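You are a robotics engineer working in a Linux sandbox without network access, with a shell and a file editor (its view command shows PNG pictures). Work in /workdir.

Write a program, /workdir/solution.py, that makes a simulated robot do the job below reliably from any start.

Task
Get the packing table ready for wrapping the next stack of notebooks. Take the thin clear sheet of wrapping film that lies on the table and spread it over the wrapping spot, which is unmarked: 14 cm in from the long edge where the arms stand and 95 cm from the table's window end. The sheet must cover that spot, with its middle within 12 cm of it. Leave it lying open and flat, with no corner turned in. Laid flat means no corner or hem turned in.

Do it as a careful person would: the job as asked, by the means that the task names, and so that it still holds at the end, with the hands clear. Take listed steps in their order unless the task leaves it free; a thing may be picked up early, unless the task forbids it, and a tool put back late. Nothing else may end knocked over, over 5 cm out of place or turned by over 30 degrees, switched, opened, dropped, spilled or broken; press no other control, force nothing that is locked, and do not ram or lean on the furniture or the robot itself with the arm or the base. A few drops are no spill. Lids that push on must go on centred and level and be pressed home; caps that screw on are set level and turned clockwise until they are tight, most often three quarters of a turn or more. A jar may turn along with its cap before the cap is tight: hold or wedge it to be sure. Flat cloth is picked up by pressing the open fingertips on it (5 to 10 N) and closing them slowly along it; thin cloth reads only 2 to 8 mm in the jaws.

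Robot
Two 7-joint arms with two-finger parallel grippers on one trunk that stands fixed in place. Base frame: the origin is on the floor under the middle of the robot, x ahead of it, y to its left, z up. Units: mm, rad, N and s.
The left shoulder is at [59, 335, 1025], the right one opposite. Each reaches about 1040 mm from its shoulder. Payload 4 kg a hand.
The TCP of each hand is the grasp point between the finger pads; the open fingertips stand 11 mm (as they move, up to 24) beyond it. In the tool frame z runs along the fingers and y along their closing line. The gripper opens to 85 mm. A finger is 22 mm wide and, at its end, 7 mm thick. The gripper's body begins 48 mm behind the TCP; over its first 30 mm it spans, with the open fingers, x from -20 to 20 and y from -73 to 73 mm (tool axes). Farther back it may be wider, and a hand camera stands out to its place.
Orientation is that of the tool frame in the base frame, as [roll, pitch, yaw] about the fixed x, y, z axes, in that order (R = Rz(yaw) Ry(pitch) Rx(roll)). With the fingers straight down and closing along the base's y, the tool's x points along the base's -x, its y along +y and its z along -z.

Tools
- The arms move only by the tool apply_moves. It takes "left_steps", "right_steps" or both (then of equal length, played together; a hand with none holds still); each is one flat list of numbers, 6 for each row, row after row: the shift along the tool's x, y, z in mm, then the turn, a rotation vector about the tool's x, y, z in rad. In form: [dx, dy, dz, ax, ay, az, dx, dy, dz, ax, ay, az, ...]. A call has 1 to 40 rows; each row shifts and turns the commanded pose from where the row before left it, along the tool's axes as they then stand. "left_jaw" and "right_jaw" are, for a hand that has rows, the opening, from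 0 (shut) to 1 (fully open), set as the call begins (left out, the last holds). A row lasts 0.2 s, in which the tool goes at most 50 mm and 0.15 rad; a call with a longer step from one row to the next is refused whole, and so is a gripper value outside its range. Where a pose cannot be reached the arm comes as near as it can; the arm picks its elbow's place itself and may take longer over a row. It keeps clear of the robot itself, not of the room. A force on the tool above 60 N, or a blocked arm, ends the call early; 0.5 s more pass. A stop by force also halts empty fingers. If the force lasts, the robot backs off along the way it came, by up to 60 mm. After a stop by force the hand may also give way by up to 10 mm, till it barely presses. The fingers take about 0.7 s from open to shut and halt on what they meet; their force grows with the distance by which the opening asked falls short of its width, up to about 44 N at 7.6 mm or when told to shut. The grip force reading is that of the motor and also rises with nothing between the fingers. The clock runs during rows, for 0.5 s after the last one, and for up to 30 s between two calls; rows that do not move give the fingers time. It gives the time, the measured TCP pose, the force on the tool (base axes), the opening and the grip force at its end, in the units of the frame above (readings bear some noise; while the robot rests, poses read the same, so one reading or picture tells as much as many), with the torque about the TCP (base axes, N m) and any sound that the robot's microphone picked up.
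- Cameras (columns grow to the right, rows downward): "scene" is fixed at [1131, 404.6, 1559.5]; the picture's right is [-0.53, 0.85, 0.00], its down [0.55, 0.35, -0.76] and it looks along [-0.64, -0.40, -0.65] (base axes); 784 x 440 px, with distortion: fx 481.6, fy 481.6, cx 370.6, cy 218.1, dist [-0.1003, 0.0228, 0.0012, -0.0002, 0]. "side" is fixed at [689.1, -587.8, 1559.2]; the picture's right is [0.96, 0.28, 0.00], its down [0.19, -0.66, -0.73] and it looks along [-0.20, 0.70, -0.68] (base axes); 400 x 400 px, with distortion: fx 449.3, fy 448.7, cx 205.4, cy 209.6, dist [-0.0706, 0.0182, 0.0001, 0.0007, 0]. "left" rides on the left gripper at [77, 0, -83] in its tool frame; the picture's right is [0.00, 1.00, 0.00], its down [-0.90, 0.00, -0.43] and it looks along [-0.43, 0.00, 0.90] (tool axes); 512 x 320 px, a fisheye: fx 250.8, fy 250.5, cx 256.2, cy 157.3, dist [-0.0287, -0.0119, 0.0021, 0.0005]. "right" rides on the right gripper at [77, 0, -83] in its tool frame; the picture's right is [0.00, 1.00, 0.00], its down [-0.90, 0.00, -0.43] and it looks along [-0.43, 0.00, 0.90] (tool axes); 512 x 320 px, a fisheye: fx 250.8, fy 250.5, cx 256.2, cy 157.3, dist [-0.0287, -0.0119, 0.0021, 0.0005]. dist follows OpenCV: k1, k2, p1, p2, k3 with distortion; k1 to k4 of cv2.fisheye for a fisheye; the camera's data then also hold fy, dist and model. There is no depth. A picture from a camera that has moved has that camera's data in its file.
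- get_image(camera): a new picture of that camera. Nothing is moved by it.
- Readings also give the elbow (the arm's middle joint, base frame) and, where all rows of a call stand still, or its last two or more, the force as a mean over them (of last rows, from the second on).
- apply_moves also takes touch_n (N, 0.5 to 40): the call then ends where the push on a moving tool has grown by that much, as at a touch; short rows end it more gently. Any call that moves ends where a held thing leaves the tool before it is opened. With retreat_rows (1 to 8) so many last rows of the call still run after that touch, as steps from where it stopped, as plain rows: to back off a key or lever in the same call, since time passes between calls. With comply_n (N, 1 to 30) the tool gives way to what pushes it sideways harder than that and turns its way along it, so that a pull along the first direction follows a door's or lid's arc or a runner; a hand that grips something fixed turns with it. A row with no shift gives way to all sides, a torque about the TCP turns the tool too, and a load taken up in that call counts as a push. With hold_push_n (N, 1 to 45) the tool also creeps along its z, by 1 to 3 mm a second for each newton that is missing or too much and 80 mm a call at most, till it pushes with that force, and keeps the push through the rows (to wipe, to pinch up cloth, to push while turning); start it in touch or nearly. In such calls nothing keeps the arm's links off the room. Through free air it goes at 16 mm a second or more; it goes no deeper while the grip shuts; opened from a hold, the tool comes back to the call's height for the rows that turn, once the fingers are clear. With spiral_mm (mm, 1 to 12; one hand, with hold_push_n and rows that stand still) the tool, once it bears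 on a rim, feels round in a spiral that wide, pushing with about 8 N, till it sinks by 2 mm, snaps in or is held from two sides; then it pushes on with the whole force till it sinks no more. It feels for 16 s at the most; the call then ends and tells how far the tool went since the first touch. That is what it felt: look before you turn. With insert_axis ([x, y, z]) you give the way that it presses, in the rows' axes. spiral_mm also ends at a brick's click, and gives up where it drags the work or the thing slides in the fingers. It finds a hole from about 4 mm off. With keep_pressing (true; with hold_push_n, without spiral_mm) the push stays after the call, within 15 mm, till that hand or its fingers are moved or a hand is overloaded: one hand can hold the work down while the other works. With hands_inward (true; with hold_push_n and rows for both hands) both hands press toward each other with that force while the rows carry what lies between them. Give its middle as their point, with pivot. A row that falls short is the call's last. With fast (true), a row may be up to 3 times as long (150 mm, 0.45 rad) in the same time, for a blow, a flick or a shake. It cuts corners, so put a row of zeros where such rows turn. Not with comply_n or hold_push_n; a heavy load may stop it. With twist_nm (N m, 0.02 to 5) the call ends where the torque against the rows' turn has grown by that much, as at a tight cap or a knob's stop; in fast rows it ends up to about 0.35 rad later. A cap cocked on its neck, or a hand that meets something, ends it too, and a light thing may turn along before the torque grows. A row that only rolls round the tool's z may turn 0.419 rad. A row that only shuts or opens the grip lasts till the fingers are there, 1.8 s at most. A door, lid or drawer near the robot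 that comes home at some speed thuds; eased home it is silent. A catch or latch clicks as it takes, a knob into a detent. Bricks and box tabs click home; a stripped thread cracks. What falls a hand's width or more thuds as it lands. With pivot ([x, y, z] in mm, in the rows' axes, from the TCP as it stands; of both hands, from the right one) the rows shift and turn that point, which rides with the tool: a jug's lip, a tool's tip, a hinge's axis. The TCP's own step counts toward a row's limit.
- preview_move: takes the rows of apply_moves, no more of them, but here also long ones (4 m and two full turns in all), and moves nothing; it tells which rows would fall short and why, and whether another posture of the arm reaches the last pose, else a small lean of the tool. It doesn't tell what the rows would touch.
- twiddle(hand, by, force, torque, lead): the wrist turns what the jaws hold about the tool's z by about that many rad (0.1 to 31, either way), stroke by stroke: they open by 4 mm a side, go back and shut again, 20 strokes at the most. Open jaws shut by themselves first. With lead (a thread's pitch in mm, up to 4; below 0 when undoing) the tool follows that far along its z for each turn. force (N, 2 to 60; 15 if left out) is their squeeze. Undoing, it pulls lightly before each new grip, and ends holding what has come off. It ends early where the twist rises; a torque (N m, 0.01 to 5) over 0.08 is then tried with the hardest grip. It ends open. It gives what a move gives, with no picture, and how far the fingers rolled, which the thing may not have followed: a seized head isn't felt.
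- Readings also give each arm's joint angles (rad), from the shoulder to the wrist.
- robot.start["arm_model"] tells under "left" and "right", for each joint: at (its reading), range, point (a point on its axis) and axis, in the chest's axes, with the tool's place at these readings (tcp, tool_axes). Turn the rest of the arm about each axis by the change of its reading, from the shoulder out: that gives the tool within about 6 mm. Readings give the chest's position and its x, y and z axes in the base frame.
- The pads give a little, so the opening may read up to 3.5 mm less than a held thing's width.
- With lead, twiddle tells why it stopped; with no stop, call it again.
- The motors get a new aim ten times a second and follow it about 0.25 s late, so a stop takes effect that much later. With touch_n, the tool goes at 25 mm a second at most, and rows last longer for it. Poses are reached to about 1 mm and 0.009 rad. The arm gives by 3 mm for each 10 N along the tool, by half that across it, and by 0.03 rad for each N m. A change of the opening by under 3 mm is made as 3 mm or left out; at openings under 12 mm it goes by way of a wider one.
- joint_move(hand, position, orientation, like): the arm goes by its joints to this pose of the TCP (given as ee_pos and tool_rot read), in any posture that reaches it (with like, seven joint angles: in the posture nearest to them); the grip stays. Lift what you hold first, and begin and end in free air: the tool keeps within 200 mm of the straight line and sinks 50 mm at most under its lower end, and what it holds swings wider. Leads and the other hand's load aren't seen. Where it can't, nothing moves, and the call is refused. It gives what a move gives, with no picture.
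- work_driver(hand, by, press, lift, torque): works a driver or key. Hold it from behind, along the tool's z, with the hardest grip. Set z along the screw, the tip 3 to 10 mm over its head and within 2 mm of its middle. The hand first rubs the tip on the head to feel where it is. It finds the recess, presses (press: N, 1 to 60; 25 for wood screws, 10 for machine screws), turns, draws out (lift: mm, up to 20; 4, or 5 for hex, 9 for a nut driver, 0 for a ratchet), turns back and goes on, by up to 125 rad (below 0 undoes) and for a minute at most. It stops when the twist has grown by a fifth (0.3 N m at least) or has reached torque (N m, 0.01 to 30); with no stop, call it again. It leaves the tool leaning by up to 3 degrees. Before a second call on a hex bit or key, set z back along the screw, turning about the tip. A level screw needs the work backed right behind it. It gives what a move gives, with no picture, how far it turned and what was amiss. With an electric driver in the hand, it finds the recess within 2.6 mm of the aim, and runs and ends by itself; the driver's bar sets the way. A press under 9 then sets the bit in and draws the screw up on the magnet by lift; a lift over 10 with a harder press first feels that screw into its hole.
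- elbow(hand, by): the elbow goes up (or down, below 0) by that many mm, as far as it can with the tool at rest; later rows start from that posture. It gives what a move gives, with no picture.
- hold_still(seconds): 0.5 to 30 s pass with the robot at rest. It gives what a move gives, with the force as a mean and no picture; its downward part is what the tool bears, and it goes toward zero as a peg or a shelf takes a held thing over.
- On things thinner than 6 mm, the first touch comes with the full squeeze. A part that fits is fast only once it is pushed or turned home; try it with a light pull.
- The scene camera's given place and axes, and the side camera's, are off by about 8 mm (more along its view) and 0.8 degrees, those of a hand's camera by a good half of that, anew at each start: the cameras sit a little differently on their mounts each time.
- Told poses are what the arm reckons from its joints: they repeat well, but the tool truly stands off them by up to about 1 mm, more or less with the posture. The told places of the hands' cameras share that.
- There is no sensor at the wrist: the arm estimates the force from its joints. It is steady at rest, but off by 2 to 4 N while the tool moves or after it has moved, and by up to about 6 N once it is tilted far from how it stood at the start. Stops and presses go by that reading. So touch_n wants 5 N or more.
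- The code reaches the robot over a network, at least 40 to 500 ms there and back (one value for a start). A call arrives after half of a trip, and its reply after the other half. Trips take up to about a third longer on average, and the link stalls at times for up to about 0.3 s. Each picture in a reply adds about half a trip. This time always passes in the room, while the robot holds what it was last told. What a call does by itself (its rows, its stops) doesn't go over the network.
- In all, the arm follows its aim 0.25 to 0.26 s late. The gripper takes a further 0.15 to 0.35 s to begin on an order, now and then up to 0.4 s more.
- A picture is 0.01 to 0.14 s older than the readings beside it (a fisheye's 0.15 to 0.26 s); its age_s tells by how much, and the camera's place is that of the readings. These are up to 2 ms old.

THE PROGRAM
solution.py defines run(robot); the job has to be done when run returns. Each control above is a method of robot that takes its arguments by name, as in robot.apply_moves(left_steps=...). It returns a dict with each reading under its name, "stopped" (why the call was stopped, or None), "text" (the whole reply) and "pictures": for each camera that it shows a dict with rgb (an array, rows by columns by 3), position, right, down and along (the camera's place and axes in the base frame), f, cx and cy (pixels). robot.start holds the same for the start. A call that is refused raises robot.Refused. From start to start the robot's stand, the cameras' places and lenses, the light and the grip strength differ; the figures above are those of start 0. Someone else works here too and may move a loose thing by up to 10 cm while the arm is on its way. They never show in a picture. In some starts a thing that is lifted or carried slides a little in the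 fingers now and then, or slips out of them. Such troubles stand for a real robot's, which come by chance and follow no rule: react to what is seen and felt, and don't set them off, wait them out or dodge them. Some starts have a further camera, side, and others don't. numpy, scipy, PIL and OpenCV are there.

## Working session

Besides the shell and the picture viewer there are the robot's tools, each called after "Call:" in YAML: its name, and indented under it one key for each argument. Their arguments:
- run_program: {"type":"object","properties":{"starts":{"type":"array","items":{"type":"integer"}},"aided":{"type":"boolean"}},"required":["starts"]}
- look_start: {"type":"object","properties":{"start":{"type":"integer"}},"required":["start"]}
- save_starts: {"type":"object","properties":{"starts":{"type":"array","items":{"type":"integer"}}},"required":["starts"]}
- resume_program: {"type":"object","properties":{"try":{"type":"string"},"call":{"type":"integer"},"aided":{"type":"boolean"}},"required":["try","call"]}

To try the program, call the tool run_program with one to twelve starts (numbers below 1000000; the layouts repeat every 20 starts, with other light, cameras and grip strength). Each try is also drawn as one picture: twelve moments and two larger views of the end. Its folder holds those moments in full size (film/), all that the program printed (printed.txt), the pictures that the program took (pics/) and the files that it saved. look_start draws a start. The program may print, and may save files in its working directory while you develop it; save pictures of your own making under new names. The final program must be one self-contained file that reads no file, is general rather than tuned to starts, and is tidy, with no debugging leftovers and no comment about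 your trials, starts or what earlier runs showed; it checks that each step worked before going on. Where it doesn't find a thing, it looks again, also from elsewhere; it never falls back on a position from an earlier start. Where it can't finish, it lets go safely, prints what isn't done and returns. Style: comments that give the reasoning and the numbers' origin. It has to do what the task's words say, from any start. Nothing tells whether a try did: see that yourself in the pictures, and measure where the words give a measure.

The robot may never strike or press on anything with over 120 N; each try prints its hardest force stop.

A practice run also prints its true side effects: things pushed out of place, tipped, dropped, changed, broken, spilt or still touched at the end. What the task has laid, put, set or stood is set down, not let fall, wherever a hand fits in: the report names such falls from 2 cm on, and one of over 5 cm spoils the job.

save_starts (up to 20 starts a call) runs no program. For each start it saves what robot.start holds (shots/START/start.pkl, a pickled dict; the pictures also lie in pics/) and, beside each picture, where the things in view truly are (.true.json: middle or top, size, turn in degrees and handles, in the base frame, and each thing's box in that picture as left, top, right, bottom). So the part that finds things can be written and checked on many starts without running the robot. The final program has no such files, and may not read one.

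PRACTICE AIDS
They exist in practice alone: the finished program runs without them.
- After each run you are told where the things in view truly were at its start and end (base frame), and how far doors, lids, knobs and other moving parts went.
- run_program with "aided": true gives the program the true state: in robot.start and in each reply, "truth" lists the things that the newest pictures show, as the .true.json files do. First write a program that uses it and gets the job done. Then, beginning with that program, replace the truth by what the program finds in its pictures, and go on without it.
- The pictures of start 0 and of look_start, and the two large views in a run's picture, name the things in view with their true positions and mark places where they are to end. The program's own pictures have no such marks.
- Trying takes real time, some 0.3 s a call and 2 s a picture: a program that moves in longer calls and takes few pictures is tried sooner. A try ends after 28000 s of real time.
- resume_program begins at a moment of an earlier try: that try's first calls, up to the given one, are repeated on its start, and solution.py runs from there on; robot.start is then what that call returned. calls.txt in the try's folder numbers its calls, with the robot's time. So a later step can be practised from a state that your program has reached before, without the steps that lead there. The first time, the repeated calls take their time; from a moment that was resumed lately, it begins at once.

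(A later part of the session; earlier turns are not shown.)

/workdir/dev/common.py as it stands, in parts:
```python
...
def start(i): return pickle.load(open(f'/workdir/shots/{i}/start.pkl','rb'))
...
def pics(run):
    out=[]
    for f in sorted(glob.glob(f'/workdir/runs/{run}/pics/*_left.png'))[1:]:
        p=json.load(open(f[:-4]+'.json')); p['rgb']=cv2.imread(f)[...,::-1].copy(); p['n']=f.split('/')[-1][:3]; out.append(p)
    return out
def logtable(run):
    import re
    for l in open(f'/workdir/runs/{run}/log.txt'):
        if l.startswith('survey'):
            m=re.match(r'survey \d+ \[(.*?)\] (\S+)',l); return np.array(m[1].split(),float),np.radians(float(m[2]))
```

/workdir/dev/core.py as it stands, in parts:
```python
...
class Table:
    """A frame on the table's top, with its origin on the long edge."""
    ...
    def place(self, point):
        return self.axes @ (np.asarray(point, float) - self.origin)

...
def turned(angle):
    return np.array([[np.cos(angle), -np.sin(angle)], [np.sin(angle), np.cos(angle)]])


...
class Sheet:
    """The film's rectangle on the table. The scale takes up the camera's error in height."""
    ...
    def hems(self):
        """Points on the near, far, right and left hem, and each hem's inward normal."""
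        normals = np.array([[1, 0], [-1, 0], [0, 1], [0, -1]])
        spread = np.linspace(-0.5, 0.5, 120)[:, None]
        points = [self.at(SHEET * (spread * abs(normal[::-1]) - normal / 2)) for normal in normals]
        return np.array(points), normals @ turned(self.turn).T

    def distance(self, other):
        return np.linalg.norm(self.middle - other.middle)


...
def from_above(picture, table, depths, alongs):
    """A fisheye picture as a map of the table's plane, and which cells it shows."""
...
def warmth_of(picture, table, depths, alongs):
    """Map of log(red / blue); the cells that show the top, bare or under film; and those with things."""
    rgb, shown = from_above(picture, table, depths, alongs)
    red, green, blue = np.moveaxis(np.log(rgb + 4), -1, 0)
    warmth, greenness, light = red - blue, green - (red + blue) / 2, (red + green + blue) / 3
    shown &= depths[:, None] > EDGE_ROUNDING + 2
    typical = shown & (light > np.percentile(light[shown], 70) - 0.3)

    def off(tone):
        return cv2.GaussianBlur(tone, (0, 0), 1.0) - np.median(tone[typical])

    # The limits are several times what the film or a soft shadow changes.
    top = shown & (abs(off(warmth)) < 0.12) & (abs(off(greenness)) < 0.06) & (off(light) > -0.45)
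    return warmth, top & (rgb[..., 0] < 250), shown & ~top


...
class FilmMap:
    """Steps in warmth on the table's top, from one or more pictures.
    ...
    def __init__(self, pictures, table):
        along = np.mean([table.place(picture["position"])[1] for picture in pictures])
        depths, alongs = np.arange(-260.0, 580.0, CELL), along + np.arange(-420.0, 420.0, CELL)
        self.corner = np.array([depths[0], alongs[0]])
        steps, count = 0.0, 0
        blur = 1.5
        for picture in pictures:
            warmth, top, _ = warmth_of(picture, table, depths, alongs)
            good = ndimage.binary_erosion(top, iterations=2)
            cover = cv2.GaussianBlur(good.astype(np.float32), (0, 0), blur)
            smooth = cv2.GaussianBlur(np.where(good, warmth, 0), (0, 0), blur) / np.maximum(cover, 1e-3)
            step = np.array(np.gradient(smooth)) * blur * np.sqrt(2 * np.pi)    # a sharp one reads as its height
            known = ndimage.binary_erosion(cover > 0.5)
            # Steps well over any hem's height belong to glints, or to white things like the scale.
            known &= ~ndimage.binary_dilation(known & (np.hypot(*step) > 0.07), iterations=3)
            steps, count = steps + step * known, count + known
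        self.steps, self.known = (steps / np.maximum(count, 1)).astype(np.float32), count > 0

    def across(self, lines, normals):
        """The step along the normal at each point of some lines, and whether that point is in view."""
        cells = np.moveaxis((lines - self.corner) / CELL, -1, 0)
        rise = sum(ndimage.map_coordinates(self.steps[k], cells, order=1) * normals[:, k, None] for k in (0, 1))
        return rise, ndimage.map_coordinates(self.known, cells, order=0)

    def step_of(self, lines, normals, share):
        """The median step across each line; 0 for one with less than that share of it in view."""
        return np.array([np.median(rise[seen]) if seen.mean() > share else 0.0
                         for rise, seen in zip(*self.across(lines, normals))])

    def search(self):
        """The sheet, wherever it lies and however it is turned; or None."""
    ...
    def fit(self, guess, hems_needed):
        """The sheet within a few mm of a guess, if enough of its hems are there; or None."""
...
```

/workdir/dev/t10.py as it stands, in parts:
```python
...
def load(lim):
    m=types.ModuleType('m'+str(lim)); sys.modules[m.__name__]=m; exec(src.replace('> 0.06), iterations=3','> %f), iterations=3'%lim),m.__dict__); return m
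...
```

View /workdir/dev/a.png

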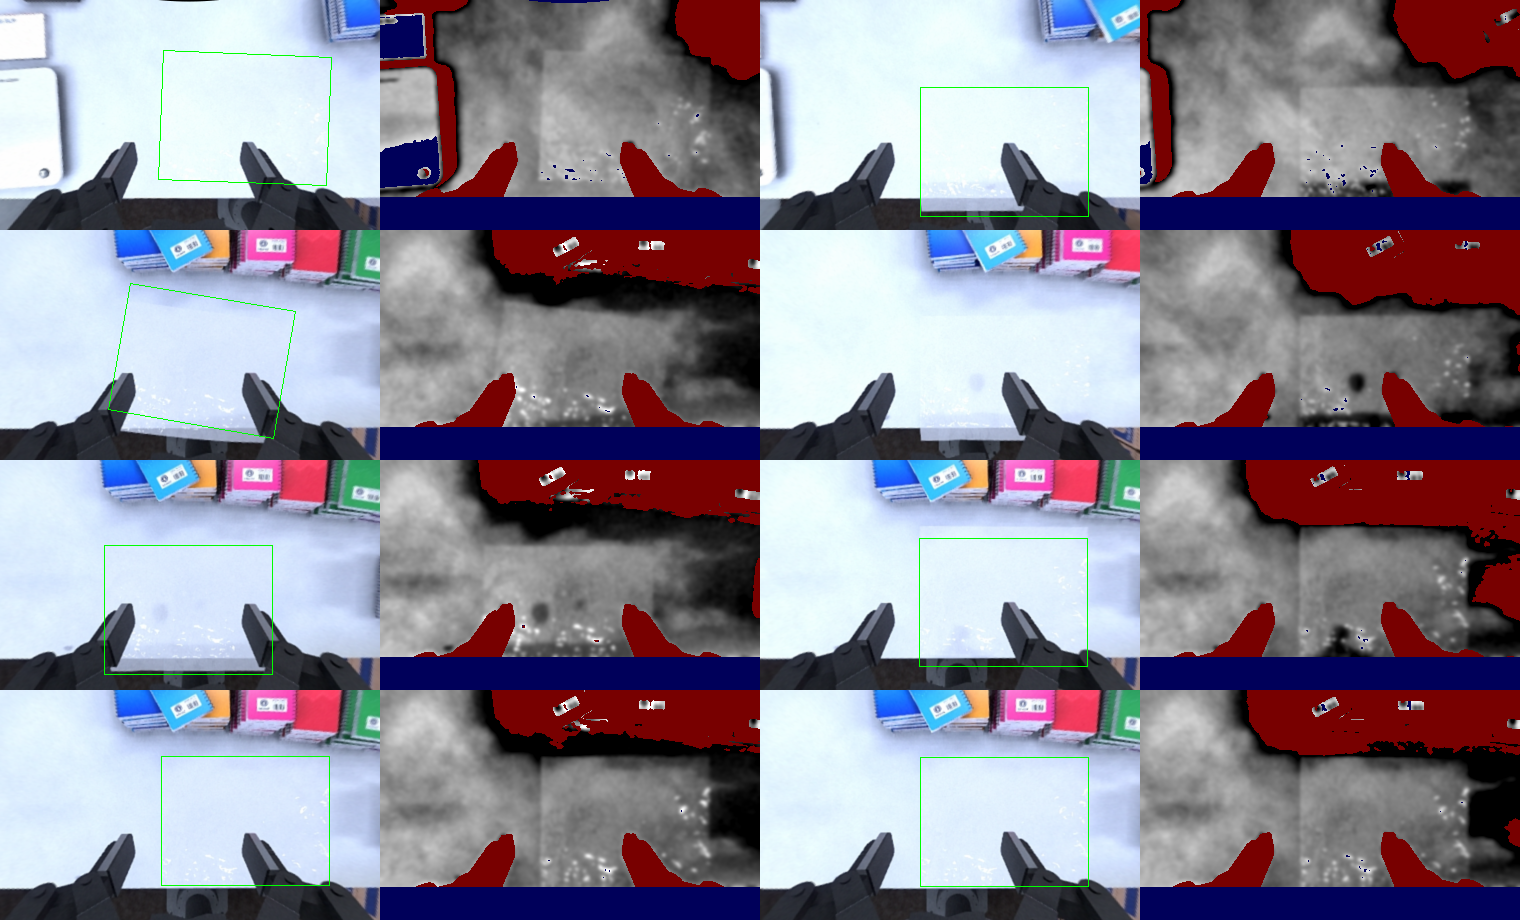

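```bash
cd /workdir && cat dev/t10.py; ls dev; cat > dev/t11.py <<'E'
import sys,glob,os; sys.path.insert(0,'/workdir/dev')
from common import *
for d in sorted(glob.glob('/workdir/runs/01[5-9]_*')):
    run=os.path.basename(d); P=pics(run)
    print(run, ' '.join('%d/%d'%tuple(np.median(p['rgb'][80:180,200:320].reshape(-1,3),0)[[0,2]]) for p in P))
print('starts')
for i in range(40):
    p=start(i)['pictures']['left']; g=p['rgb'].reshape(-1,3); print(i,np.percentile(g,90,axis=0).astype(int),end='; ')
E
python dev/t11.py
```

```text
import sys,time,types; sys.path.insert(0,'/workdir/dev')
from common import *
src=open('/workdir/dev/core.py').read()
def load(lim):
    m=types.ModuleType('m'+str(lim)); sys.modules[m.__name__]=m; exec(src.replace('> 0.06), iterations=3','> %f), iterations=3'%lim),m.__dict__); return m
M={l:load(l) for l in (0.06,0.08,0.3)}
np.set_printoptions(precision=0,suppress=True,linewidth=220)
for d in sorted(glob.glob('/workdir/runs/01[67]_*')):
    run=d.split('/')[-1]; P=pics(run); o=[]
    for l,m in M.items():
        tb=m.Table(*logtable(run)); r=''
        for p in P:
            sh=m.FilmMap([p],tb).search()
            r+='-' if sh is None else ('F' if sh.middle[1]>-450 or abs(sh.turn)>0.2 else 'o')
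        o.append(r)
    m=M[0.3]; p=max(P,key=lambda p:p['position'][1]); F=m.FilmMap([p],tb)
    # scale's right and far edges: strongest line steps there
    ds=np.linspace(60,200,40); L=np.array([np.c_[ds,a+sl*(ds-130)] for a in np.arange(-60,-5,2.) for sl in (-.07,0,.07)])
    sc=F.step_of(L,np.tile([0,-1],(len(L),1)),0.3).max()
    print(run,o,'scale %.0f'%(1000*sc))
a.png
aided_v1.py
common.py
core.py
core_v1.py
dbg.py
e.py
head.py
inj.py
kin.py
m_left.png
m_right.png
m_scene0.png
m_scene1.png
m_scene2.png
m_scene3.png
m_side.png
mont.py
pm.py
t1.py
t10.py
t2.py
t3.py
t4.py
t5.py
t6.py
t7.py
t8.py
t9.py
td.png
vis.py
015_start100 244/255 213/254 185/231 186/232 175/218 205/247 176/215
015_start108 223/255 201/236 204/240 208/246 193/231 179/215 202/238 188/221 181/215 166/196
015_start113 237/255 179/212 197/222 169/201 205/237 198/230
016_start100 239/255 217/255 185/229 185/230 217/255 197/238 200/238 208/249 201/240
016_start105 221/248 164/190 148/172 164/188 156/184 163/189 163/188 167/194 176/202 175/201
016_start113 237/255 178/211 194/214 169/202 202/235 198/230 202/235 191/222 188/219
017_start101 198/232 215/244 231/254 161/196 210/240 193/229 220/254 163/193 176/207
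017_start102 202/217 212/221 207/222 187/209 211/221 207/222 212/225 200/215 207/223
017_start103 212/250 164/192 147/175 136/162 176/216 140/164 141/165 160/190 179/215 187/224
017_start104 217/237 189/216 191/215 171/200 199/226 186/212 210/239 178/203 175/200
017_start106 250/255 209/236 204/233 198/231 213/241 190/216 202/230 191/218 200/228
017_start107 221/240 218/235 215/235 165/190 224/242 213/233 223/245 176/194 191/210
017_start109 247/255 206/226 201/211 189/213 211/230 205/225 227/247 206/226 219/240
017_start110 207/226 170/191 184/201 158/181 185/206 164/183 174/195 160/178 182/203
018_start22 203/226 181/205 184/213 144/166 188/213 174/203 162/189 168/196 180/209 168/195 196/227 172/201 157/183 153/177 169/193 157/179
018_start23 232/255 186/223 190/233 196/240 176/215 193/232 195/235 197/236 188/225 190/229 204/246 195/234 190/228
018_start24 227/245 202/229 219/245 182/213 191/217 209/238 201/230 188/215 197/226 201/231 190/217 192/220
018_start35 203/242 143/174 142/175 162/200 165/201 154/187 165/200 157/190 154/187 146/178 171/208 181/218 162/196
019_start25 201/214 212/235 165/192 232/253 186/206 202/222 203/223 197/218 208/222 190/210 223/235 241/254
019_start28 169/214 148/188 153/200 167/220 151/191 152/196 167/214 168/212 160/204 163/209 164/207 155/194 159/198
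019_start29 218/231 235/250 232/237 191/213 210/222 201/215 232/247 205/220 200/214 215/231 203/219
019_start33 222/255 211/255 218/250 218/255 237/255 202/247 238/255 218/255 215/255 234/255 198/242 234/255 217/255 229/255 202/246 219/255 225/255
starts
0 [247 250 255]; 1 [245 244 247]; 2 [178 188 214]; 3 [255 244 235]; 4 [221 235 255]; 5 [254 255 255]; 6 [255 255 255]; 7 [235 242 254]; 8 [216 222 241]; 9 [250 248 249]; 10 [213 223 245]; 11 [245 247 251]; 12 [171 183 213]; 13 [248 244 242]; 14 [254 255 255]; 15 [240 250 254]; 16 [248 248 250]; 17 [249 252 255]; 18 [195 206 224]; 19 [234 236 247]; 20 [246 247 249]; 21 [240 246 248]; 22 [223 224 239]; 23 [218 230 244]; 24 [249 253 255]; 25 [240 238 245]; 26 [205 213 222]; 27 [232 241 251]; 28 [192 209 235]; 29 [253 252 253]; 30 [216 225 247]; 31 [166 166 178]; 32 [201 209 228]; 33 [246 254 255]; 34 [252 249 254]; 35 [228 244 255]; 36 [189 201 222]; 37 [184 181 199]; 38 [212 218 229]; 39 [233 234 240]; 
```

```bash
cd /workdir && nproc && cp dev/core.py dev/core_v2.py && cat > dev/mkset.py <<'E'
import sys,glob,os,re; sys.path.insert(0,'/workdir/dev')
from common import *
from core_v2 import *
out=[]
for d in sorted(glob.glob('/workdir/runs/01[6-9]_*')):
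    run=os.path.basename(d); P=pics(run); tb=Table(*logtable(run)); r=[]
    for p in P:
        h=tb.place(p['position'])[2]
        sh=FilmMap([p],tb).search() if h>200 else None
        r.append('%s:%s'%(p['n'],'pin' if h<200 else sh and '%.0f,%.0f,%.0f'%(*sh.middle,np.degrees(sh.turn))))
        out.append(dict(run=run,p=p,table=(tb.origin,tb.yaw),h=h,fit=sh and (sh.middle,sh.turn,sh.scale)))
    print(run[4:],' '.join(r))
pickle.dump(out,open('/workdir/dev/set.pkl','wb'))
E
python dev/mkset.py
```

```text
2
start100 006:164,-556,-2 008:163,-557,-2 011:163,-556,-2 013:165,-555,-2 016:163,-556,-2 021:pin 028:96,-651,-1 049:140,-948,-1 052:139,-949,-1
start105 006:163,-557,-2 008:162,-556,-2 010:162,-557,-2 013:161,-557,-2 015:165,-557,-2 018:162,-556,-2 023:pin 030:95,-648,1 051:138,-951,1 053:139,-950,1
start113 006:164,-563,-2 008:164,-564,-2 011:165,-564,-2 013:162,-564,-2 016:163,-564,-2 021:pin 027:97,-651,0 049:139,-948,1 051:139,-947,1
start101 006:163,-557,-2 008:163,-557,-2 011:163,-557,-2 013:None 016:162,-557,-2 021:pin 027:96,-647,0 049:140,-950,0 051:141,-950,0
start102 006:163,-557,-2 008:163,-558,-2 011:164,-557,-2 013:163,-557,-2 016:163,-558,-2 021:pin 027:97,-649,0 049:140,-948,1 051:141,-948,1
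start103 006:164,-559,-2 008:162,-562,-2 010:167,-562,-2 013:164,-562,-2 015:161,-558,-2 018:163,-562,-2 023:pin 029:96,-694,0 051:137,-949,1 053:137,-948,2
start104 006:165,-562,-2 008:164,-564,-2 011:163,-566,-3 014:163,-560,-2 016:163,-564,-2 021:pin 028:97,-652,-0 049:140,-950,-1 051:140,-950,-1
start106 006:None 008:165,-566,-2 010:165,-568,-2 013:None 015:164,-566,-2 020:pin 026:95,-651,-1 047:139,-949,-0 049:140,-948,-0
start107 006:165,-558,-2 008:165,-561,-2 010:166,-566,-2 013:163,-560,-2 015:164,-562,-2 020:pin 027:98,-649,0 048:138,-953,-0 050:138,-950,0
start109 006:164,-563,-2 008:164,-564,-2 011:165,-565,-2 013:162,-564,-2 016:164,-562,-2 021:pin 027:94,-653,-1 049:139,-949,-1 051:139,-949,-0
start110 006:164,-562,-2 008:164,-563,-2 011:164,-564,-2 013:164,-561,-2 016:164,-563,-2 021:pin 027:96,-652,0 048:138,-946,1 050:138,-946,1
start22 006:163,-558,-2 008:163,-559,-2 011:163,-554,-2 013:162,-556,-2 016:162,-558,-2 025:None 031:pin 034:None 036:None 039:None 041:None 044:None 046:None 048:None 051:None 053:None
start23 006:None 008:163,-559,-2 011:163,-556,-2 013:None 016:163,-557,-2 021:pin 027:93,-692,-0 037:141,-634,0 054:143,-634,-0 060:pin 066:93,-691,-2 086:138,-948,-2 089:138,-948,-2
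start24 006:None 008:164,-560,-2 010:None 013:166,-557,-2 015:163,-560,-2 020:pin 026:96,-648,-1 051:106,-765,0 056:pin 062:95,-764,-1 082:140,-949,-0 084:139,-950,0
start35 006:165,-560,-2 008:164,-562,-2 011:167,-563,-2 013:None 016:164,-562,-2 025:244,-502,12 030:pin 034:243,-500,12 039:pin 042:244,-503,12 053:93,-648,-0 075:140,-953,-1 077:139,-949,-1
start25 006:161,-558,-2 008:162,-556,-2 011:162,-557,-2 013:None 016:162,-558,-2 021:pin 027:97,-645,-2 051:89,-649,-3 056:pin 062:95,-647,1 083:140,-949,1 085:137,-949,1
start28 006:162,-555,-2 008:162,-556,-2 011:163,-558,-2 013:163,-556,-2 016:162,-554,-2 018:163,-557,-2 028:152,-456,-2 033:pin 037:152,-455,-2 042:pin 048:95,-721,0 070:139,-948,1 072:139,-948,1
start29 006:163,-564,-2 008:164,-564,-2 011:164,-562,-2 014:None 016:163,-565,-2 021:pin 028:96,-652,-0 053:117,-897,5 059:pin 064:140,-949,-0 066:140,-950,0
start33 006:163,-564,-2 008:163,-566,-2 011:None 013:None 016:163,-566,-2 022:pin 028:95,-651,-0 057:138,-863,-10 059:109,-859,-7 065:pin 068:109,-861,-8 078:None 081:99,-858,-0 101:114,-948,0 106:pin 109:137,-949,-0 111:135,-949,0
```

```bash
cd /workdir && cat > dev/ev.py <<'E'
import sys,os,types,time; sys.path.insert(0,'/workdir/dev')
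os.environ['OMP_NUM_THREADS']='1'
from common import *
from multiprocessing import Pool
cv2.setNumThreads(1)
S=pickle.load(open('/workdir/dev/set.pkl','rb'))
for s in S:
    if s['run']=='019_start33' and s['p']['n'] in('057','101'): s['fit']=None
# truth: median of the run's fits of the same pose
for i,s in enumerate(S):
    same=[t for t in S if t['run']==s['run']]; k=[t is s for t in same].index(True)
    ref=s['fit']
    if ref is None:
        n=s['p']['n']
        if s['run']=='018_start22' and n>'020': s['truth']=None; continue
        order=same[:k][::-1] if s['h']<200 else same[k+1:]
        if (s['run'],n) in(('018_start35','030'),('018_start28','033'),('019_start28','033'),('019_start33','106')): order=same[k+1:]
        ref=next(t['fit'] for t in order if t['fit'])
    g=[t['fit'] for t in same if t['fit'] and np.linalg.norm(t['fit'][0]-ref[0])<9]
    s['truth']=(np.median([f[0] for f in g],0),np.median([f[1] for f in g]))
def bright(p,red):
    if not red: return p
    rgb=p['rgb'].astype('f4'); box=rgb[80:180,200:320].reshape(-1,3); r=np.median(box[:,0])
    if r>=red: return p
    return dict(p,rgb=np.clip(rgb*red/r+np.random.RandomState(0).uniform(-.5,.5,rgb.shape),0,255).round().astype('u1'))
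M=None
def one(a):
    i,red=a; s=S[i]; tb=M.Table(*s['table']); p=bright(s['p'],red); F=M.FilmMap([p],tb); t=s['truth']
    if s['h']<200:
        if t is None: return None
        r=F.fit(M.Sheet(t[0]+[2,-2],t[1]),2); ok=r is not None and np.linalg.norm(r.middle-t[0])<8
        bad=0
        for off in ([25,0],[-25,0],[0,30],[0,-30],[40,20],[-40,20],[60,0],[-60,0]):
            g=M.Sheet(t[0]+off,t[1]); q=F.fit(g,2); bad+= q is not None and q.distance(g)<12
        return ('pin',ok,bad)
    r=F.search()
    if t is None: return ('neg',r is not None)
    direct=abs(tb.place(p['position'])[1]-t[0][1]-110)<30
    fold=F.fold(r) if r is not None and direct and t[0][1]<-930 else None
    return ('look',direct,None if r is None else r.middle-t[0],fold)
def evaluate(src,reds=(0,228,240),name=''):
    global M
    M=types.ModuleType('m'); sys.modules['m']=M; exec(src,M.__dict__)
    for red in reds:
        with Pool(2) as pool: R=pool.map(one,[(i,red) for i in range(len(S))],chunksize=4)
        L=[(s,r) for s,r in zip(S,R) if r and r[0]=='look']; D=[x for x in L if x[1][1]]
        def stat(L):
            e=[r[2] for s,r in L if r[2] is not None]
            return 'n%d none %d wrong %d rms %.1f'%(len(L),sum(r[2] is None for s,r in L),sum(np.linalg.norm(x)>10 for x in e),np.sqrt(np.mean([x[0]**2 for x in e if np.linalg.norm(x)<=10])))
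        pins=[r for r in R if r and r[0]=='pin']; folds=[r[3] for s,r in D if r[3] is not None]
        print(name,'red',red,'| all',stat(L),'| direct',stat(D),'| neg',sum(r[1] for r in R if r and r[0]=='neg'),'| pin ok %d/%d fooled %d'%(sum(r[1] for r in pins),len(pins),sum(r[2] for r in pins)),'| fold med %.0f max %.0f'%(1000*np.median(folds),1000*max(folds)),flush=True)
        print('     wrong:',[(s['run'][9:],s['p']['n'],r[2].round().astype(int).tolist()) for s,r in L if r[2] is not None and np.linalg.norm(r[2])>10][:12],flush=True)
if __name__=='__main__': evaluate(open(sys.argv[1]).read(),name=sys.argv[1])
E
time python dev/ev.py dev/core_v2.py
```

```text
dev/core_v2.py red 0 | all n171 none 13 wrong 2 rms 0.9 | direct n91 none 1 wrong 1 rms 0.8 | neg 0 | pin ok 23/26 fooled 1 | fold med 6 max 19
     wrong: [('33', '057', [29, -3]), ('33', '101', [-22, 1])]
dev/core_v2.py red 228 | all n171 none 62 wrong 15 rms 0.7 | direct n91 none 22 wrong 7 rms 0.8 | neg 1 | pin ok 16/26 fooled 8 | fold med 13 max 22
     wrong: [('23', '008', [45, 2]), ('23', '013', [-10, -447]), ('23', '027', [86, 175]), ('23', '066', [86, 176]), ('24', '010', [-172, 221]), ('35', '025', [-99, -24]), ('35', '034', [-97, -19]), ('35', '042', [-96, -26]), ('28', '070', [-20, -2]), ('28', '072', [-20, -2]), ('33', '057', [20, -12]), ('33', '059', [18, -10])]
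dev/core_v2.py red 240 | all n171 none 88 wrong 19 rms 1.4 | direct n91 none 43 wrong 8 rms 1.6 | neg 0 | pin ok 11/26 fooled 4 | fold med 15 max 25
     wrong: [('100', '028', [-11, 3]), ('113', '013', [-3, -443]), ('106', '015', [169, 192]), ('109', '011', [8, 159]), ('110', '013', [-13, -375]), ('23', '008', [73, 24]), ('23', '013', [-12, -446]), ('23', '066', [104, 141]), ('24', '013', [-23, -385]), ('35', '025', [-99, -27]), ('35', '034', [-100, -22]), ('28', '070', [-18, -76])]
real	1m58.764s
user	3m25.548s
sys	0m4.601s
```

```bash
cd /workdir && cat > dev/v1.py <<'E'
import sys; sys.path.insert(0,'/workdir/dev')
from ev import *
src=open('/workdir/dev/core_v2.py').read()
def rep(s,a,b):
    assert a in s,a
    return s.replace(a,b)
def hp(s,sig,gain):
    s=rep(s,"""            known = ndimage.binary_erosion(cover > 0.5)
""","""            wide = cv2.GaussianBlur(np.where(good, warmth, 0), (0, 0), %f) / np.maximum(cv2.GaussianBlur(good.astype(np.float32), (0, 0), %f), 1e-3)
            step = (step - np.array(np.gradient(wide)) * blur * np.sqrt(2 * np.pi)) * %f
            known = ndimage.binary_erosion(cover > 0.5)
"""%(sig,sig,gain)); return s
def mask(s):
    s=rep(s,"np.median(tone[typical])","np.median(tone[plain])")
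    s=rep(s,"""    def off(tone):""","""    washed = rgb[..., 2] > 250
    plain = typical & ~washed if (typical & ~washed).sum() > 0.05 * typical.sum() else typical
    def off(tone):""")
    s=rep(s,"top = shown & (abs(off(warmth)) < 0.12) & (abs(off(greenness)) < 0.06) & (off(light) > -0.45)",
      "top = shown & (off(warmth) > -0.12) & (washed | (off(warmth) < 0.12) & (abs(off(greenness)) < 0.06)) & (off(light) > -0.45)")
    return s
if __name__=='__main__':
    evaluate(mask(src),name='mask')
    evaluate(hp(src,4.5,1.5),name='hp4.5')
    evaluate(mask(hp(src,4.5,1.5)),name='mask+hp4.5')
E
time python dev/v1.py
```

```text
mask red 0 | all n171 none 12 wrong 3 rms 1.0 | direct n91 none 0 wrong 2 rms 0.8 | neg 0 | pin ok 23/26 fooled 2 | fold med 6 max 23
     wrong: [('33', '028', [70, 0]), ('33', '057', [29, -3]), ('33', '078', [54, 9])]
mask red 228 | all n171 none 60 wrong 13 rms 0.7 | direct n91 none 21 wrong 6 rms 0.7 | neg 2 | pin ok 16/26 fooled 10 | fold med 14 max 23
     wrong: [('100', '011', [223, 387]), ('23', '008', [45, 2]), ('23', '027', [86, 175]), ('23', '066', [86, 176]), ('24', '010', [-173, 221]), ('28', '013', [4, 163]), ('28', '072', [-17, -1]), ('33', '011', [43, 40]), ('33', '028', [70, 0]), ('33', '057', [28, -3]), ('33', '059', [28, -3]), ('33', '068', [31, -5])]
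mask red 240 | all n171 none 85 wrong 22 rms 0.8 | direct n91 none 43 wrong 10 rms 0.9 | neg 1 | pin ok 13/26 fooled 7 | fold med 15 max 30
     wrong: [('100', '013', [-3, -499]), ('100', '028', [-11, 3]), ('100', '049', [12, 0]), ('100', '052', [11, 1]), ('101', '013', [-18, -472]), ('106', '010', [222, 207]), ('106', '015', [168, 193]), ('107', '013', [-20, -483]), ('109', '011', [9, 160]), ('22', '013', [-50, -449]), ('23', '013', [-1, -458]), ('24', '013', [-13, -447])]
hp4.5 red 0 | all n171 none 16 wrong 0 rms 0.9 | direct n91 none 1 wrong 0 rms 0.9 | neg 0 | pin ok 21/26 fooled 0 | fold med 5 max 15
     wrong: []
hp4.5 red 228 | all n171 none 68 wrong 4 rms 0.8 | direct n91 none 24 wrong 2 rms 0.9 | neg 0 | pin ok 17/26 fooled 7 | fold med 10 max 17
     wrong: [('100', '011', [7, 159]), ('28', '013', [2, 170]), ('28', '070', [-15, -2]), ('28', '072', [-18, -75])]
hp4.5 red 240 | all n171 none 93 wrong 9 rms 1.4 | direct n91 none 42 wrong 6 rms 1.6 | neg 0 | pin ok 12/26 fooled 7 | fold med 10 max 20
     wrong: [('107', '048', [-38, -44]), ('107', '050', [-37, -41]), ('35', '025', [-75, -16]), ('35', '034', [-53, -8]), ('28', '070', [-11, -73]), ('28', '072', [-19, -75]), ('33', '081', [60, 0]), ('33', '101', [13, 1]), ('33', '111', [-23, 0])]
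mask+hp4.5 red 0 | all n171 none 16 wrong 0 rms 1.0 | direct n91 none 1 wrong 0 rms 0.8 | neg 0 | pin ok 21/26 fooled 0 | fold med 5 max 15
     wrong: []
mask+hp4.5 red 228 | all n171 none 69 wrong 0 rms 0.7 | direct n91 none 23 wrong 0 rms 0.7 | neg 0 | pin ok 17/26 fooled 9 | fold med 9 max 18
     wrong: []
mask+hp4.5 red 240 | all n171 none 95 wrong 4 rms 1.1 | direct n91 none 41 wrong 2 rms 1.3 | neg 0 | pin ok 15/26 fooled 6 | fold med 9 max 20
     wrong: [('101', '013', [-10, -502]), ('107', '048', [-38, -44]), ('107', '050', [-37, -41]), ('33', '057', [37, -34])]
real	5m35.653s
user	10m1.735s
sys	0m14.290s
```

```bash
cd /workdir && cat > dev/v2.py <<'E'
import sys; sys.path.insert(0,'/workdir/dev')
from v1 import *
def show(source,red,count=12,skip=0):
    M=types.ModuleType('m'); sys.modules['m']=M; exec(source,M.__dict__); ims=[]; seen=set()
    for s in S:
        t=s['truth']; tb=M.Table(*s['table'])
        if t is None or s['h']<200 or abs(tb.place(s['p']['position'])[1]-t[0][1]-110)>30 or s['run'] in seen: continue
        p=bright(s['p'],red); F=M.FilmMap([p],tb); r=F.search()
        if r is not None and np.linalg.norm(r.middle-t[0])<10: continue
        seen.add(s['run'])
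        print(s['run'],p['n'],(1000*F.step_of(*M.Sheet(*t).hems(),share=0.25)).round(),F.across(*M.Sheet(*t).hems())[1].mean(1).round(1))
        a=tb.place(p['position'])[1]; depths,alongs=np.arange(-60,400,2.),a+np.arange(-380,380,2.)
        w,top,things=M.warmth_of(p,tb,depths,alongs); rgb,_=M.from_above(p,tb,depths,alongs)
        ok=top&np.isfinite(w); w=np.where(ok,w,0); w=cv2.GaussianBlur(w,(0,0),1.5)/np.maximum(cv2.GaussianBlur(ok*1.,(0,0),1.5),1e-3)
        g=np.clip((w-np.median(w[ok]))*1500+128,0,255); im=np.dstack([g]*3); im[~ok]=(0,0,90); im[things]=(120,0,0); im=im.astype('u1')
        ims.append(np.hstack([rgb.astype('u1')[::-1,::-1],im[::-1,::-1]]))
        if len(ims)==count: break
    if len(ims)%2: ims.append(ims[0]*0)
    cv2.imwrite('/workdir/dev/a.png',np.vstack([np.hstack(ims[i:i+2]) for i in range(0,len(ims),2)])[...,::-1])
if __name__=='__main__': show(mask(hp(src,4.5,1.5)),228,8)
E
python dev/v2.py
```

```text
017_start101 027 [ 0. 28. 16.  0.] [0.  1.  0.8 0.2]
017_start103 018 [ 0. 20.  0. 30.] [0.  0.9 0.2 0.6]
017_start106 008 [ 8.  4. 10. -1.] [0.6 1.  1.  1. ]
017_start107 027 [ 0. 32. 13.  0.] [0.  1.  0.8 0.1]
018_start23 027 [ 0. 12.  3. -1.] [0.  1.  0.8 0.6]
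018_start24 015 [-6. 10.  9.  1.] [0.3 1.  1.  0.9]
018_start35 053 [ 0. 17.  0.  6.] [0.  1.  0.2 0.3]
019_start25 008 [ 0. 25.  0. 28.] [0.  1.  0.2 0.9]
```

View /workdir/dev/a.png

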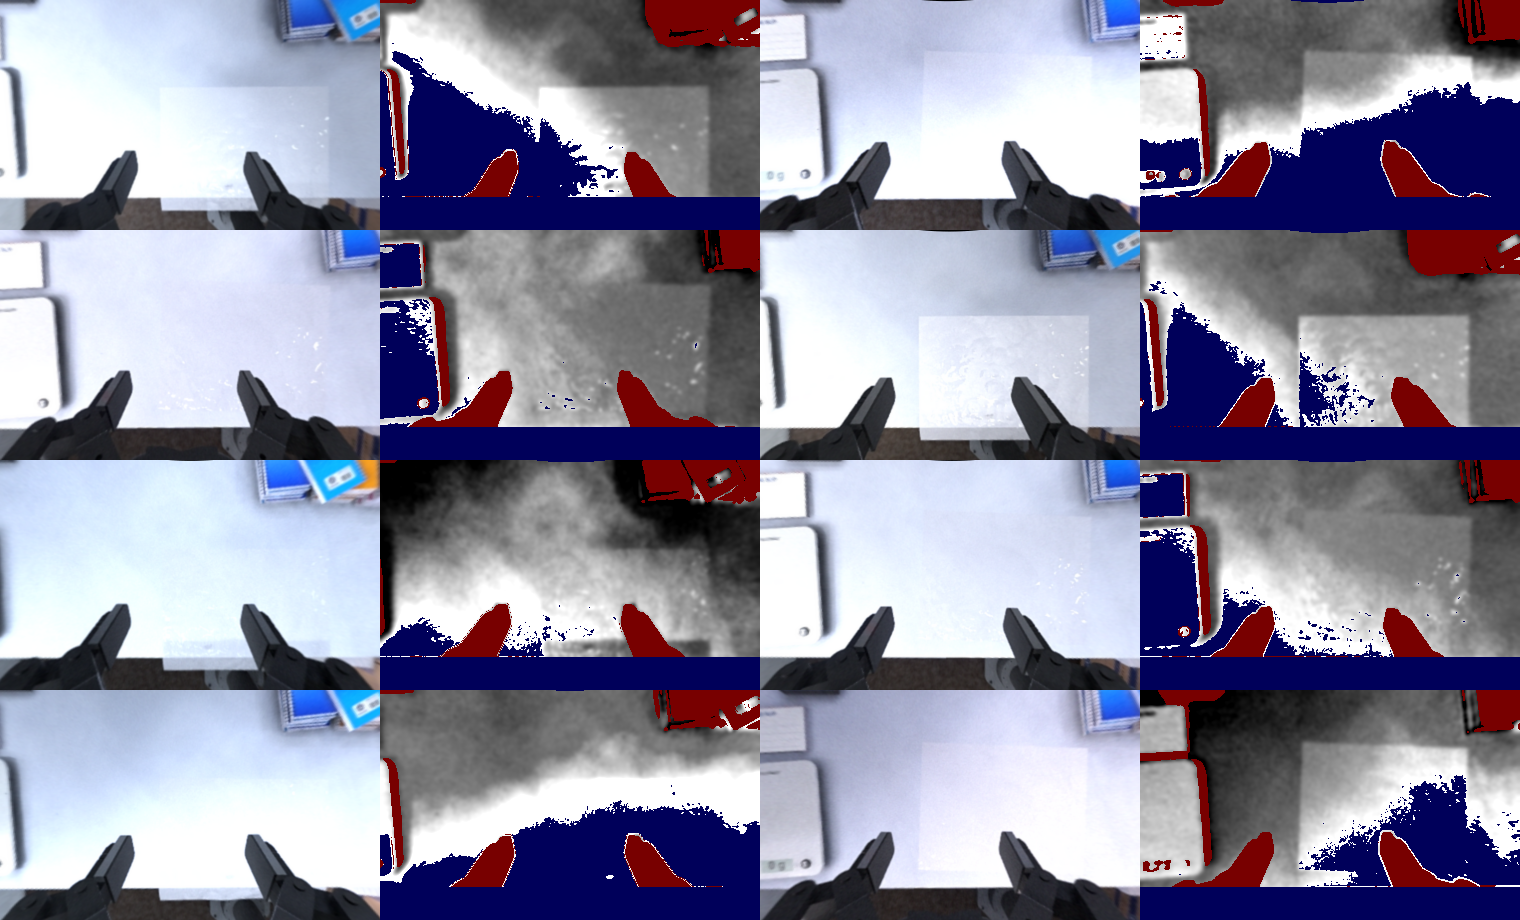

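```bash
cd /workdir && cat > dev/t12.py <<'E'
import sys; sys.path.insert(0,'/workdir/dev')
from ev import *
import core_v2 as M
last=None
for s in S:
    if s['run']!=last: print(); print(s['run'][9:],end=': '); last=s['run']
    rgb=s['p']['rgb'].astype(float); m=rgb.max(2)>8
    print('%s%d/%d/%d'%('p' if s['h']<200 else '',rgb[m].mean(),np.percentile(rgb[...,0],90),100*(rgb[...,2][m]>252).mean()),end=' ')
E
python dev/t12.py; cat runs/019_start33/pics/078_left.json
```

```text
100: 161/237/36 183/229/40 160/209/1 163/204/0 184/227/35 p185/204/1 169/207/0 171/214/12 165/207/1 
105: 163/225/8 137/181/0 123/164/0 135/193/0 131/168/0 137/180/0 p149/170/0 139/181/0 141/184/0 141/184/0 
113: 158/235/24 150/198/0 148/216/7 147/193/1 166/217/8 p184/216/7 168/215/7 158/205/3 155/201/2 
101: 156/229/1 176/239/4 185/255/35 156/218/9 173/234/0 p186/221/8 186/253/35 148/200/0 159/215/10 
102: 144/213/0 165/221/0 158/230/0 157/220/0 165/221/0 p186/226/2 171/224/0 159/216/0 165/223/0 
103: 148/214/9 146/196/2 131/181/0 124/174/0 147/193/0 126/172/0 p138/165/1 141/186/0 145/194/0 151/202/1 
104: 131/215/0 144/195/0 139/205/0 139/184/0 153/203/0 p159/191/0 162/214/0 137/182/0 135/180/0 
106: 180/255/49 171/219/1 161/227/1 169/218/6 177/223/4 p173/203/0 168/213/0 158/209/0 166/219/5 
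107: 159/244/14 174/239/8 170/244/0 151/215/3 178/245/15 p197/235/11 184/250/24 144/193/0 156/209/3 
109: 166/246/27 163/218/0 147/219/1 160/211/0 168/221/0 p188/217/3 183/236/16 166/218/2 176/231/10 
110: 139/208/0 137/175/0 145/198/0 136/181/0 149/188/0 p149/171/0 141/178/0 128/166/0 145/189/0 
22: 154/229/10 148/199/0 153/224/2 132/185/0 153/207/1 149/202/1 p153/200/0 145/196/0 159/214/6 151/205/3 164/232/11 151/201/1 139/190/0 140/189/0 148/203/2 133/184/0 
23: 170/235/48 162/197/0 159/205/1 172/213/8 151/191/0 p186/205/4 171/205/1 171/208/2 163/198/0 p181/199/3 179/214/11 169/212/8 165/207/3 
24: 154/234/0 170/219/1 170/245/21 158/203/1 163/208/0 p198/224/10 175/220/3 163/205/0 p187/211/4 174/220/5 163/210/2 164/212/3 
35: 133/202/3 130/173/0 134/184/1 142/184/1 151/199/4 140/184/0 p162/191/4 142/187/1 p153/181/2 135/179/0 154/198/2 155/204/6 139/183/0 
25: 140/203/0 167/233/5 144/214/0 185/242/27 147/205/0 p179/212/0 160/218/0 156/213/0 p180/212/0 151/205/0 170/228/0 183/246/26 
28: 141/182/0 138/164/0 139/172/0 149/192/1 144/174/0 139/166/0 152/185/1 p170/183/3 146/176/0 p167/176/1 157/182/1 144/174/0 147/178/0 
29: 143/224/0 179/252/23 160/248/6 160/223/1 161/222/0 p176/221/1 181/246/19 161/218/0 p172/216/0 167/230/6 159/218/0 
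33: 159/223/41 181/217/39 165/223/34 186/230/51 198/241/62 p193/209/12 199/242/61 182/224/46 181/220/45 p215/240/73 170/204/1 194/240/56 181/223/44 188/235/53 p189/206/4 182/224/49 186/231/51 {"position": [686.6, 103.7, 1208.2], "right": [-0.0706, -0.9975, 0.0039], "down": [-0.9976, 0.0706, -0.0034], "along": [0.0032, -0.0042, -1.0], "f": 250.8, "cx": 256.2, "cy": 157.3, "fy": 250.5, "dist": [-0.0287, -0.0119, 0.0021, 0.0005], "model": "fisheye", "age_s": 0.256}
```

```bash
cd /workdir && python - <<'E'
s=open('dev/ev.py').read()
a=s.index('def bright'); b=s.index('M=None')
s=s[:a]+'''def bright(p,red):
    if not red: return p
    if p['position'][2]<1100: red+=15
    rgb=p['rgb'].astype('f4'); v=rgb[rgb.max(2)>8][::17]
    if v.mean()>=red: return p
    g=next(g for g in np.arange(1,2,.005) if np.minimum(v*g,255).mean()>=red)
    return dict(p,rgb=np.clip(rgb*g+np.random.RandomState(0).uniform(-.5,.5,rgb.shape),0,255).round().astype('u1'))
'''+s[b:]
s=s.replace('reds=(0,228,240)','reds=(0,178,190)')
open('dev/ev.py','w').write(s)
E
cat > dev/v3.py <<'E'
import sys; sys.path.insert(0,'/workdir/dev')
from v1 import *
evaluate(src,reds=(178,190),name='v2')
evaluate(mask(hp(src,4.5,1.5)),reds=(178,190),name='mask+hp4.5')
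evaluate(mask(hp(src,7,1.3)),name='mask+hp7')
E
time python dev/v3.py
```

```text
v2 red 178 | all n171 none 51 wrong 5 rms 0.9 | direct n91 none 3 wrong 3 rms 0.9 | neg 0 | pin ok 22/26 fooled 1 | fold med 11 max 27
     wrong: [('105', '030', [69, 0]), ('103', '015', [-51, -493]), ('28', '048', [69, -1]), ('33', '057', [29, -3]), ('33', '101', [-22, 1])]
v2 red 190 | all n165 none 102 wrong 10 rms 1.1 | direct n90 none 43 wrong 8 rms 1.2 | neg 2 | pin ok 17/26 fooled 6 | fold med 16 max 33
     wrong: [('23', '027', [98, 177]), ('23', '066', [87, 175]), ('24', '026', [-79, 301]), ('28', '048', [70, -1]), ('33', '057', [20, -12]), ('33', '059', [34, -4]), ('33', '068', [31, -5]), ('33', '101', [-22, 1]), ('33', '109', [-20, 0]), ('33', '111', [-23, 0])]
mask+hp4.5 red 178 | all n171 none 51 wrong 2 rms 1.0 | direct n91 none 3 wrong 0 rms 0.9 | neg 0 | pin ok 20/26 fooled 0 | fold med 9 max 24
     wrong: [('100', '011', [3, 171]), ('104', '011', [9, 169])]
mask+hp4.5 red 190 | all n165 none 104 wrong 3 rms 1.0 | direct n90 none 44 wrong 2 rms 1.1 | neg 0 | pin ok 18/26 fooled 7 | fold med 10 max 17
     wrong: [('107', '048', [-38, -44]), ('28', '048', [70, -1]), ('33', '081', [61, 0])]
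mask+hp7 red 0 | all n171 none 16 wrong 0 rms 1.0 | direct n91 none 1 wrong 0 rms 0.8 | neg 0 | pin ok 23/26 fooled 0 | fold med 6 max 16
     wrong: []
mask+hp7 red 178 | all n171 none 51 wrong 3 rms 0.9 | direct n91 none 3 wrong 1 rms 0.9 | neg 0 | pin ok 22/26 fooled 0 | fold med 9 max 23
     wrong: [('100', '011', [3, 171]), ('105', '030', [68, 1]), ('104', '011', [9, 169])]
mask+hp7 red 190 | all n165 none 104 wrong 3 rms 1.0 | direct n90 none 45 wrong 1 rms 1.0 | neg 0 | pin ok 18/26 fooled 5 | fold med 11 max 17
     wrong: [('28', '048', [70, -1]), ('33', '057', [29, -3]), ('33', '081', [61, 1])]
real	4m33.933s
user	8m6.991s
sys	0m14.926s
```

```bash
cd /workdir && cat > dev/v4.py <<'E'
import sys; sys.path.insert(0,'/workdir/dev')
from v1 import *
import ev
def two(a):
    i,red=a; s=S[i]; t=s['truth']; tb=M.Table(*s['table'])
    if t is None or s['h']<200 or abs(tb.place(s['p']['position'])[1]-t[0][1]-110)>30: return None
    F=M.FilmMap([bright(s['p'],red)],tb); rs=np.random.RandomState(i)
    r=F.fit(M.Sheet(t[0]+rs.normal(0,3,2),t[1]+rs.normal(0,.02)),3)
    e=None if r is None else np.linalg.norm(r.middle-t[0]); bad=[]
    for off in ([15,0],[-15,0],[25,0],[-25,0],[45,0],[-45,0],[70,0],[-70,0],[0,18],[0,-18],[0,40],[0,-40],[15,15]):
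        q=F.fit(M.Sheet(t[0]+off,t[1]),3)
        if q is not None and np.linalg.norm(q.middle-t[0])>8: bad.append(off)
    return e,bad
for name,source in (('mask+hp4.5',mask(hp(src,4.5,1.5))),):
    M=types.ModuleType('m'); sys.modules['m']=M; exec(source,M.__dict__)
    for red in (0,178,190):
        with Pool(2) as pool: R=[r for r in pool.map(two,[(i,red) for i in range(len(S))],chunksize=4) if r]
        print(name,red,len(R),'none',sum(r[0] is None for r in R),'wrong',sum(r[0] is not None and r[0]>8 for r in R),'fooled',sum((r[1] for r in R),[]),flush=True)
E
time python dev/v4.py
```

```text
mask+hp4.5 0 91 none 1 wrong 0 fooled [[70, 0], [45, 0], [45, 0], [25, 0], [45, 0], [45, 0], [15, 0], [25, 0], [25, 0], [45, 0], [25, 0], [45, 0], [25, 0], [45, 0], [25, 0], [45, 0], [45, 0], [45, 0], [25, 0], [45, 0], [25, 0], [45, 0], [70, 0], [45, 0], [25, 0], [45, 0], [70, 0], [70, 0], [45, 0], [70, 0], [25, 0], [70, 0], [15, 0], [45, 0], [45, 0], [0, -18]]
mask+hp4.5 178 91 none 3 wrong 0 fooled [[70, 0], [25, 0], [70, 0], [45, 0], [0, 18], [15, 15], [15, 0], [25, 0], [45, 0], [70, 0], [45, 0], [15, 0], [25, 0], [25, 0], [45, 0], [25, 0], [45, 0], [70, 0], [25, 0], [45, 0], [0, -40], [25, 0], [45, 0], [45, 0], [45, 0], [15, 0], [25, 0], [45, 0], [15, 0], [25, 0], [70, 0], [45, 0], [25, 0], [45, 0], [25, 0], [45, 0], [70, 0], [70, 0], [45, 0], [25, 0], [45, 0], [25, 0], [15, 0], [25, 0], [70, 0], [70, 0], [45, 0], [70, 0], [70, 0], [25, 0], [15, 0], [45, 0], [45, 0], [0, -18]]
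mask+hp4.5 190 91 none 43 wrong 0 fooled [[0, 40], [70, 0], [25, 0], [45, 0], [70, 0], [25, 0], [45, 0], [15, 0], [0, -18], [70, 0], [70, 0], [45, 0], [45, 0], [25, 0], [45, 0], [25, 0], [45, 0], [0, -18], [25, 0], [70, 0], [45, 0], [45, 0], [25, 0], [45, 0], [25, 0], [25, 0], [45, 0], [70, 0], [70, 0], [25, 0], [45, 0], [15, 0], [45, 0], [0, -18], [45, 0]]
real	1m18.658s
user	2m20.289s
sys	0m2.704s
```

```bash
cd /workdir && cat > dev/v5.py <<'E'
import sys; sys.path.insert(0,'/workdir/dev')
from v1 import *
W=(1.0,0.5,0.25)
def margins(a):
    i,red=a; s=S[i]; t=s['truth']; tb=M.Table(*s['table'])
    if t is None or s['h']<200 or abs(tb.place(s['p']['position'])[1]-t[0][1]-110)>30: return None
    F=M.FilmMap([bright(s['p'],red)],tb); size=F.known.shape[0]; centre=np.full(2,(size-1)/2); across,lengthwise=64,84
    good={w:-9 for w in W}; bad={w:(-9,None) for w in W}; I=np.stack(np.meshgrid(np.arange(size),np.arange(size),indexing='ij'),-1)
    for turn in t[1]+np.radians(np.arange(-6,6.1,1.5)):
        spin=M.turned(turn); warp=np.column_stack([spin,centre-spin@centre])[::-1][:,[1,0,2]]
        first,second=(cv2.warpAffine(F.steps[0]*ax[0]+F.steps[1]*ax[1],warp,(size,size),flags=cv2.INTER_LINEAR|cv2.WARP_INVERSE_MAP) for ax in spin.T.astype('f4'))
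        first=np.tanh(cv2.blur(first,(2*lengthwise,3))/.01); second=np.tanh(cv2.blur(second,(3,2*across))/.01)
        mid=F.corner+2*(centre+(I-centre)@spin.T)-t[0]; d=np.linalg.norm(mid,axis=-1)
        for w in W:
            sc=w*np.roll(first,across,0)-np.roll(first,-across,0)+np.roll(second,lengthwise,1)-np.roll(second,-lengthwise,1)
            good[w]=max(good[w],sc[d<6].max()); o=np.where(d>15,sc,-9)
            if o.max()>bad[w][0]: bad[w]=(o.max(),mid[np.unravel_index(o.argmax(),o.shape)].round().astype(int).tolist())
    return [(round(float(good[w]-bad[w][0]),2),bad[w][1],s['run'][9:],s['p']['n']) for w in W]
for name,source in (('v2',src),('mask+hp4.5',mask(hp(src,4.5,1.5))),):
    M=types.ModuleType('m'); sys.modules['m']=M; exec(source,M.__dict__)
    for red in (0,180):
        with Pool(2) as pool: R=[r for r in pool.map(margins,[(i,red) for i in range(len(S))],chunksize=4) if r]
        for k,w in enumerate(W): print(name,red,'near weight',w,'median %.2f'%np.median([r[k][0] for r in R]),sorted(r[k] for r in R)[:6],flush=True)
E
time python dev/v5.py
```

```text
v2 0 near weight 1.0 median 0.85 [(-0.1, [-22, 1], '33', '101'), (0.01, [59, -1], '33', '078'), (0.01, [71, 0], '33', '028'), (0.05, [73, -1], '23', '066'), (0.23, [77, 1], '103', '029'), (0.24, [72, 0], '100', '028')]
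v2 0 near weight 0.5 median 0.78 [(-0.1, [-22, 1], '33', '101'), (0.05, [15, -1], '33', '078'), (0.29, [-22, 0], '33', '111'), (0.31, [71, -1], '23', '066'), (0.34, [-16, 3], '25', '051'), (0.35, [-22, -1], '33', '109')]
v2 0 near weight 0.25 median 0.78 [(-0.1, [-22, 1], '33', '101'), (0.05, [15, -1], '33', '078'), (0.22, [-22, 0], '33', '111'), (0.28, [-22, -1], '33', '109'), (0.34, [-16, 3], '25', '051'), (0.36, [15, -3], '107', '048')]
v2 180 near weight 1.0 median 0.71 [(-0.15, [69, -1], '28', '048'), (-0.1, [-22, 1], '33', '101'), (0.01, [59, -1], '33', '078'), (0.01, [71, 0], '33', '028'), (0.02, [73, -3], '23', '066'), (0.03, [67, -1], '105', '030')]
v2 180 near weight 0.5 median 0.66 [(-0.1, [-22, 1], '33', '101'), (0.05, [15, -1], '33', '078'), (0.2, [69, -1], '28', '048'), (0.21, [-13, -9], '25', '051'), (0.25, [-14, -7], '25', '008'), (0.25, [-12, -9], '25', '016')]
v2 180 near weight 0.25 median 0.62 [(-0.1, [-22, 1], '33', '101'), (0.05, [15, -1], '33', '078'), (0.21, [-13, -9], '25', '051'), (0.22, [-22, 0], '33', '111'), (0.25, [-14, -7], '25', '008'), (0.25, [-12, -9], '25', '016')]
mask+hp4.5 0 near weight 1.0 median 0.83 [(0.13, [69, 0], '33', '028'), (0.22, [77, 1], '103', '029'), (0.23, [76, -1], '23', '066'), (0.31, [61, -1], '33', '078'), (0.34, [74, 0], '23', '027'), (0.38, [33, 2], '103', '051')]
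mask+hp4.5 0 near weight 0.5 median 0.81 [(0.33, [39, -1], '33', '078'), (0.41, [170, 298], '33', '028'), (0.43, [71, -1], '23', '066'), (0.44, [77, 1], '103', '029'), (0.45, [34, 2], '103', '051'), (0.46, [25, -1], '107', '048')]
mask+hp4.5 0 near weight 0.25 median 0.81 [(0.29, [39, -1], '33', '078'), (0.43, [32, -1], '104', '049'), (0.45, [25, -1], '107', '048'), (0.45, [168, 298], '33', '028'), (0.46, [34, 2], '103', '051'), (0.51, [71, -1], '23', '066')]
mask+hp4.5 180 near weight 1.0 median 0.79 [(-0.4, [77, 0], '35', '053'), (0.04, [70, -1], '28', '048'), (0.06, [69, -1], '105', '030'), (0.13, [69, 0], '33', '028'), (0.16, [74, 0], '23', '027'), (0.17, [72, 0], '100', '028')]
mask+hp4.5 180 near weight 0.5 median 0.79 [(-0.03, [1, 32], '35', '053'), (0.26, [-7, -125], '23', '086'), (0.33, [39, -1], '33', '078'), (0.35, [70, -1], '28', '048'), (0.36, [-1, -31], '23', '027'), (0.36, [29, -4], '35', '075')]
mask+hp4.5 180 near weight 0.25 median 0.77 [(-0.03, [1, 32], '35', '053'), (0.23, [-7, -125], '23', '086'), (0.29, [39, -1], '33', '078'), (0.36, [-1, -31], '23', '027'), (0.37, [29, -4], '35', '075'), (0.42, [79, -1], '103', '029')]
real	0m29.030s
user	0m45.283s
sys	0m4.354s
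```

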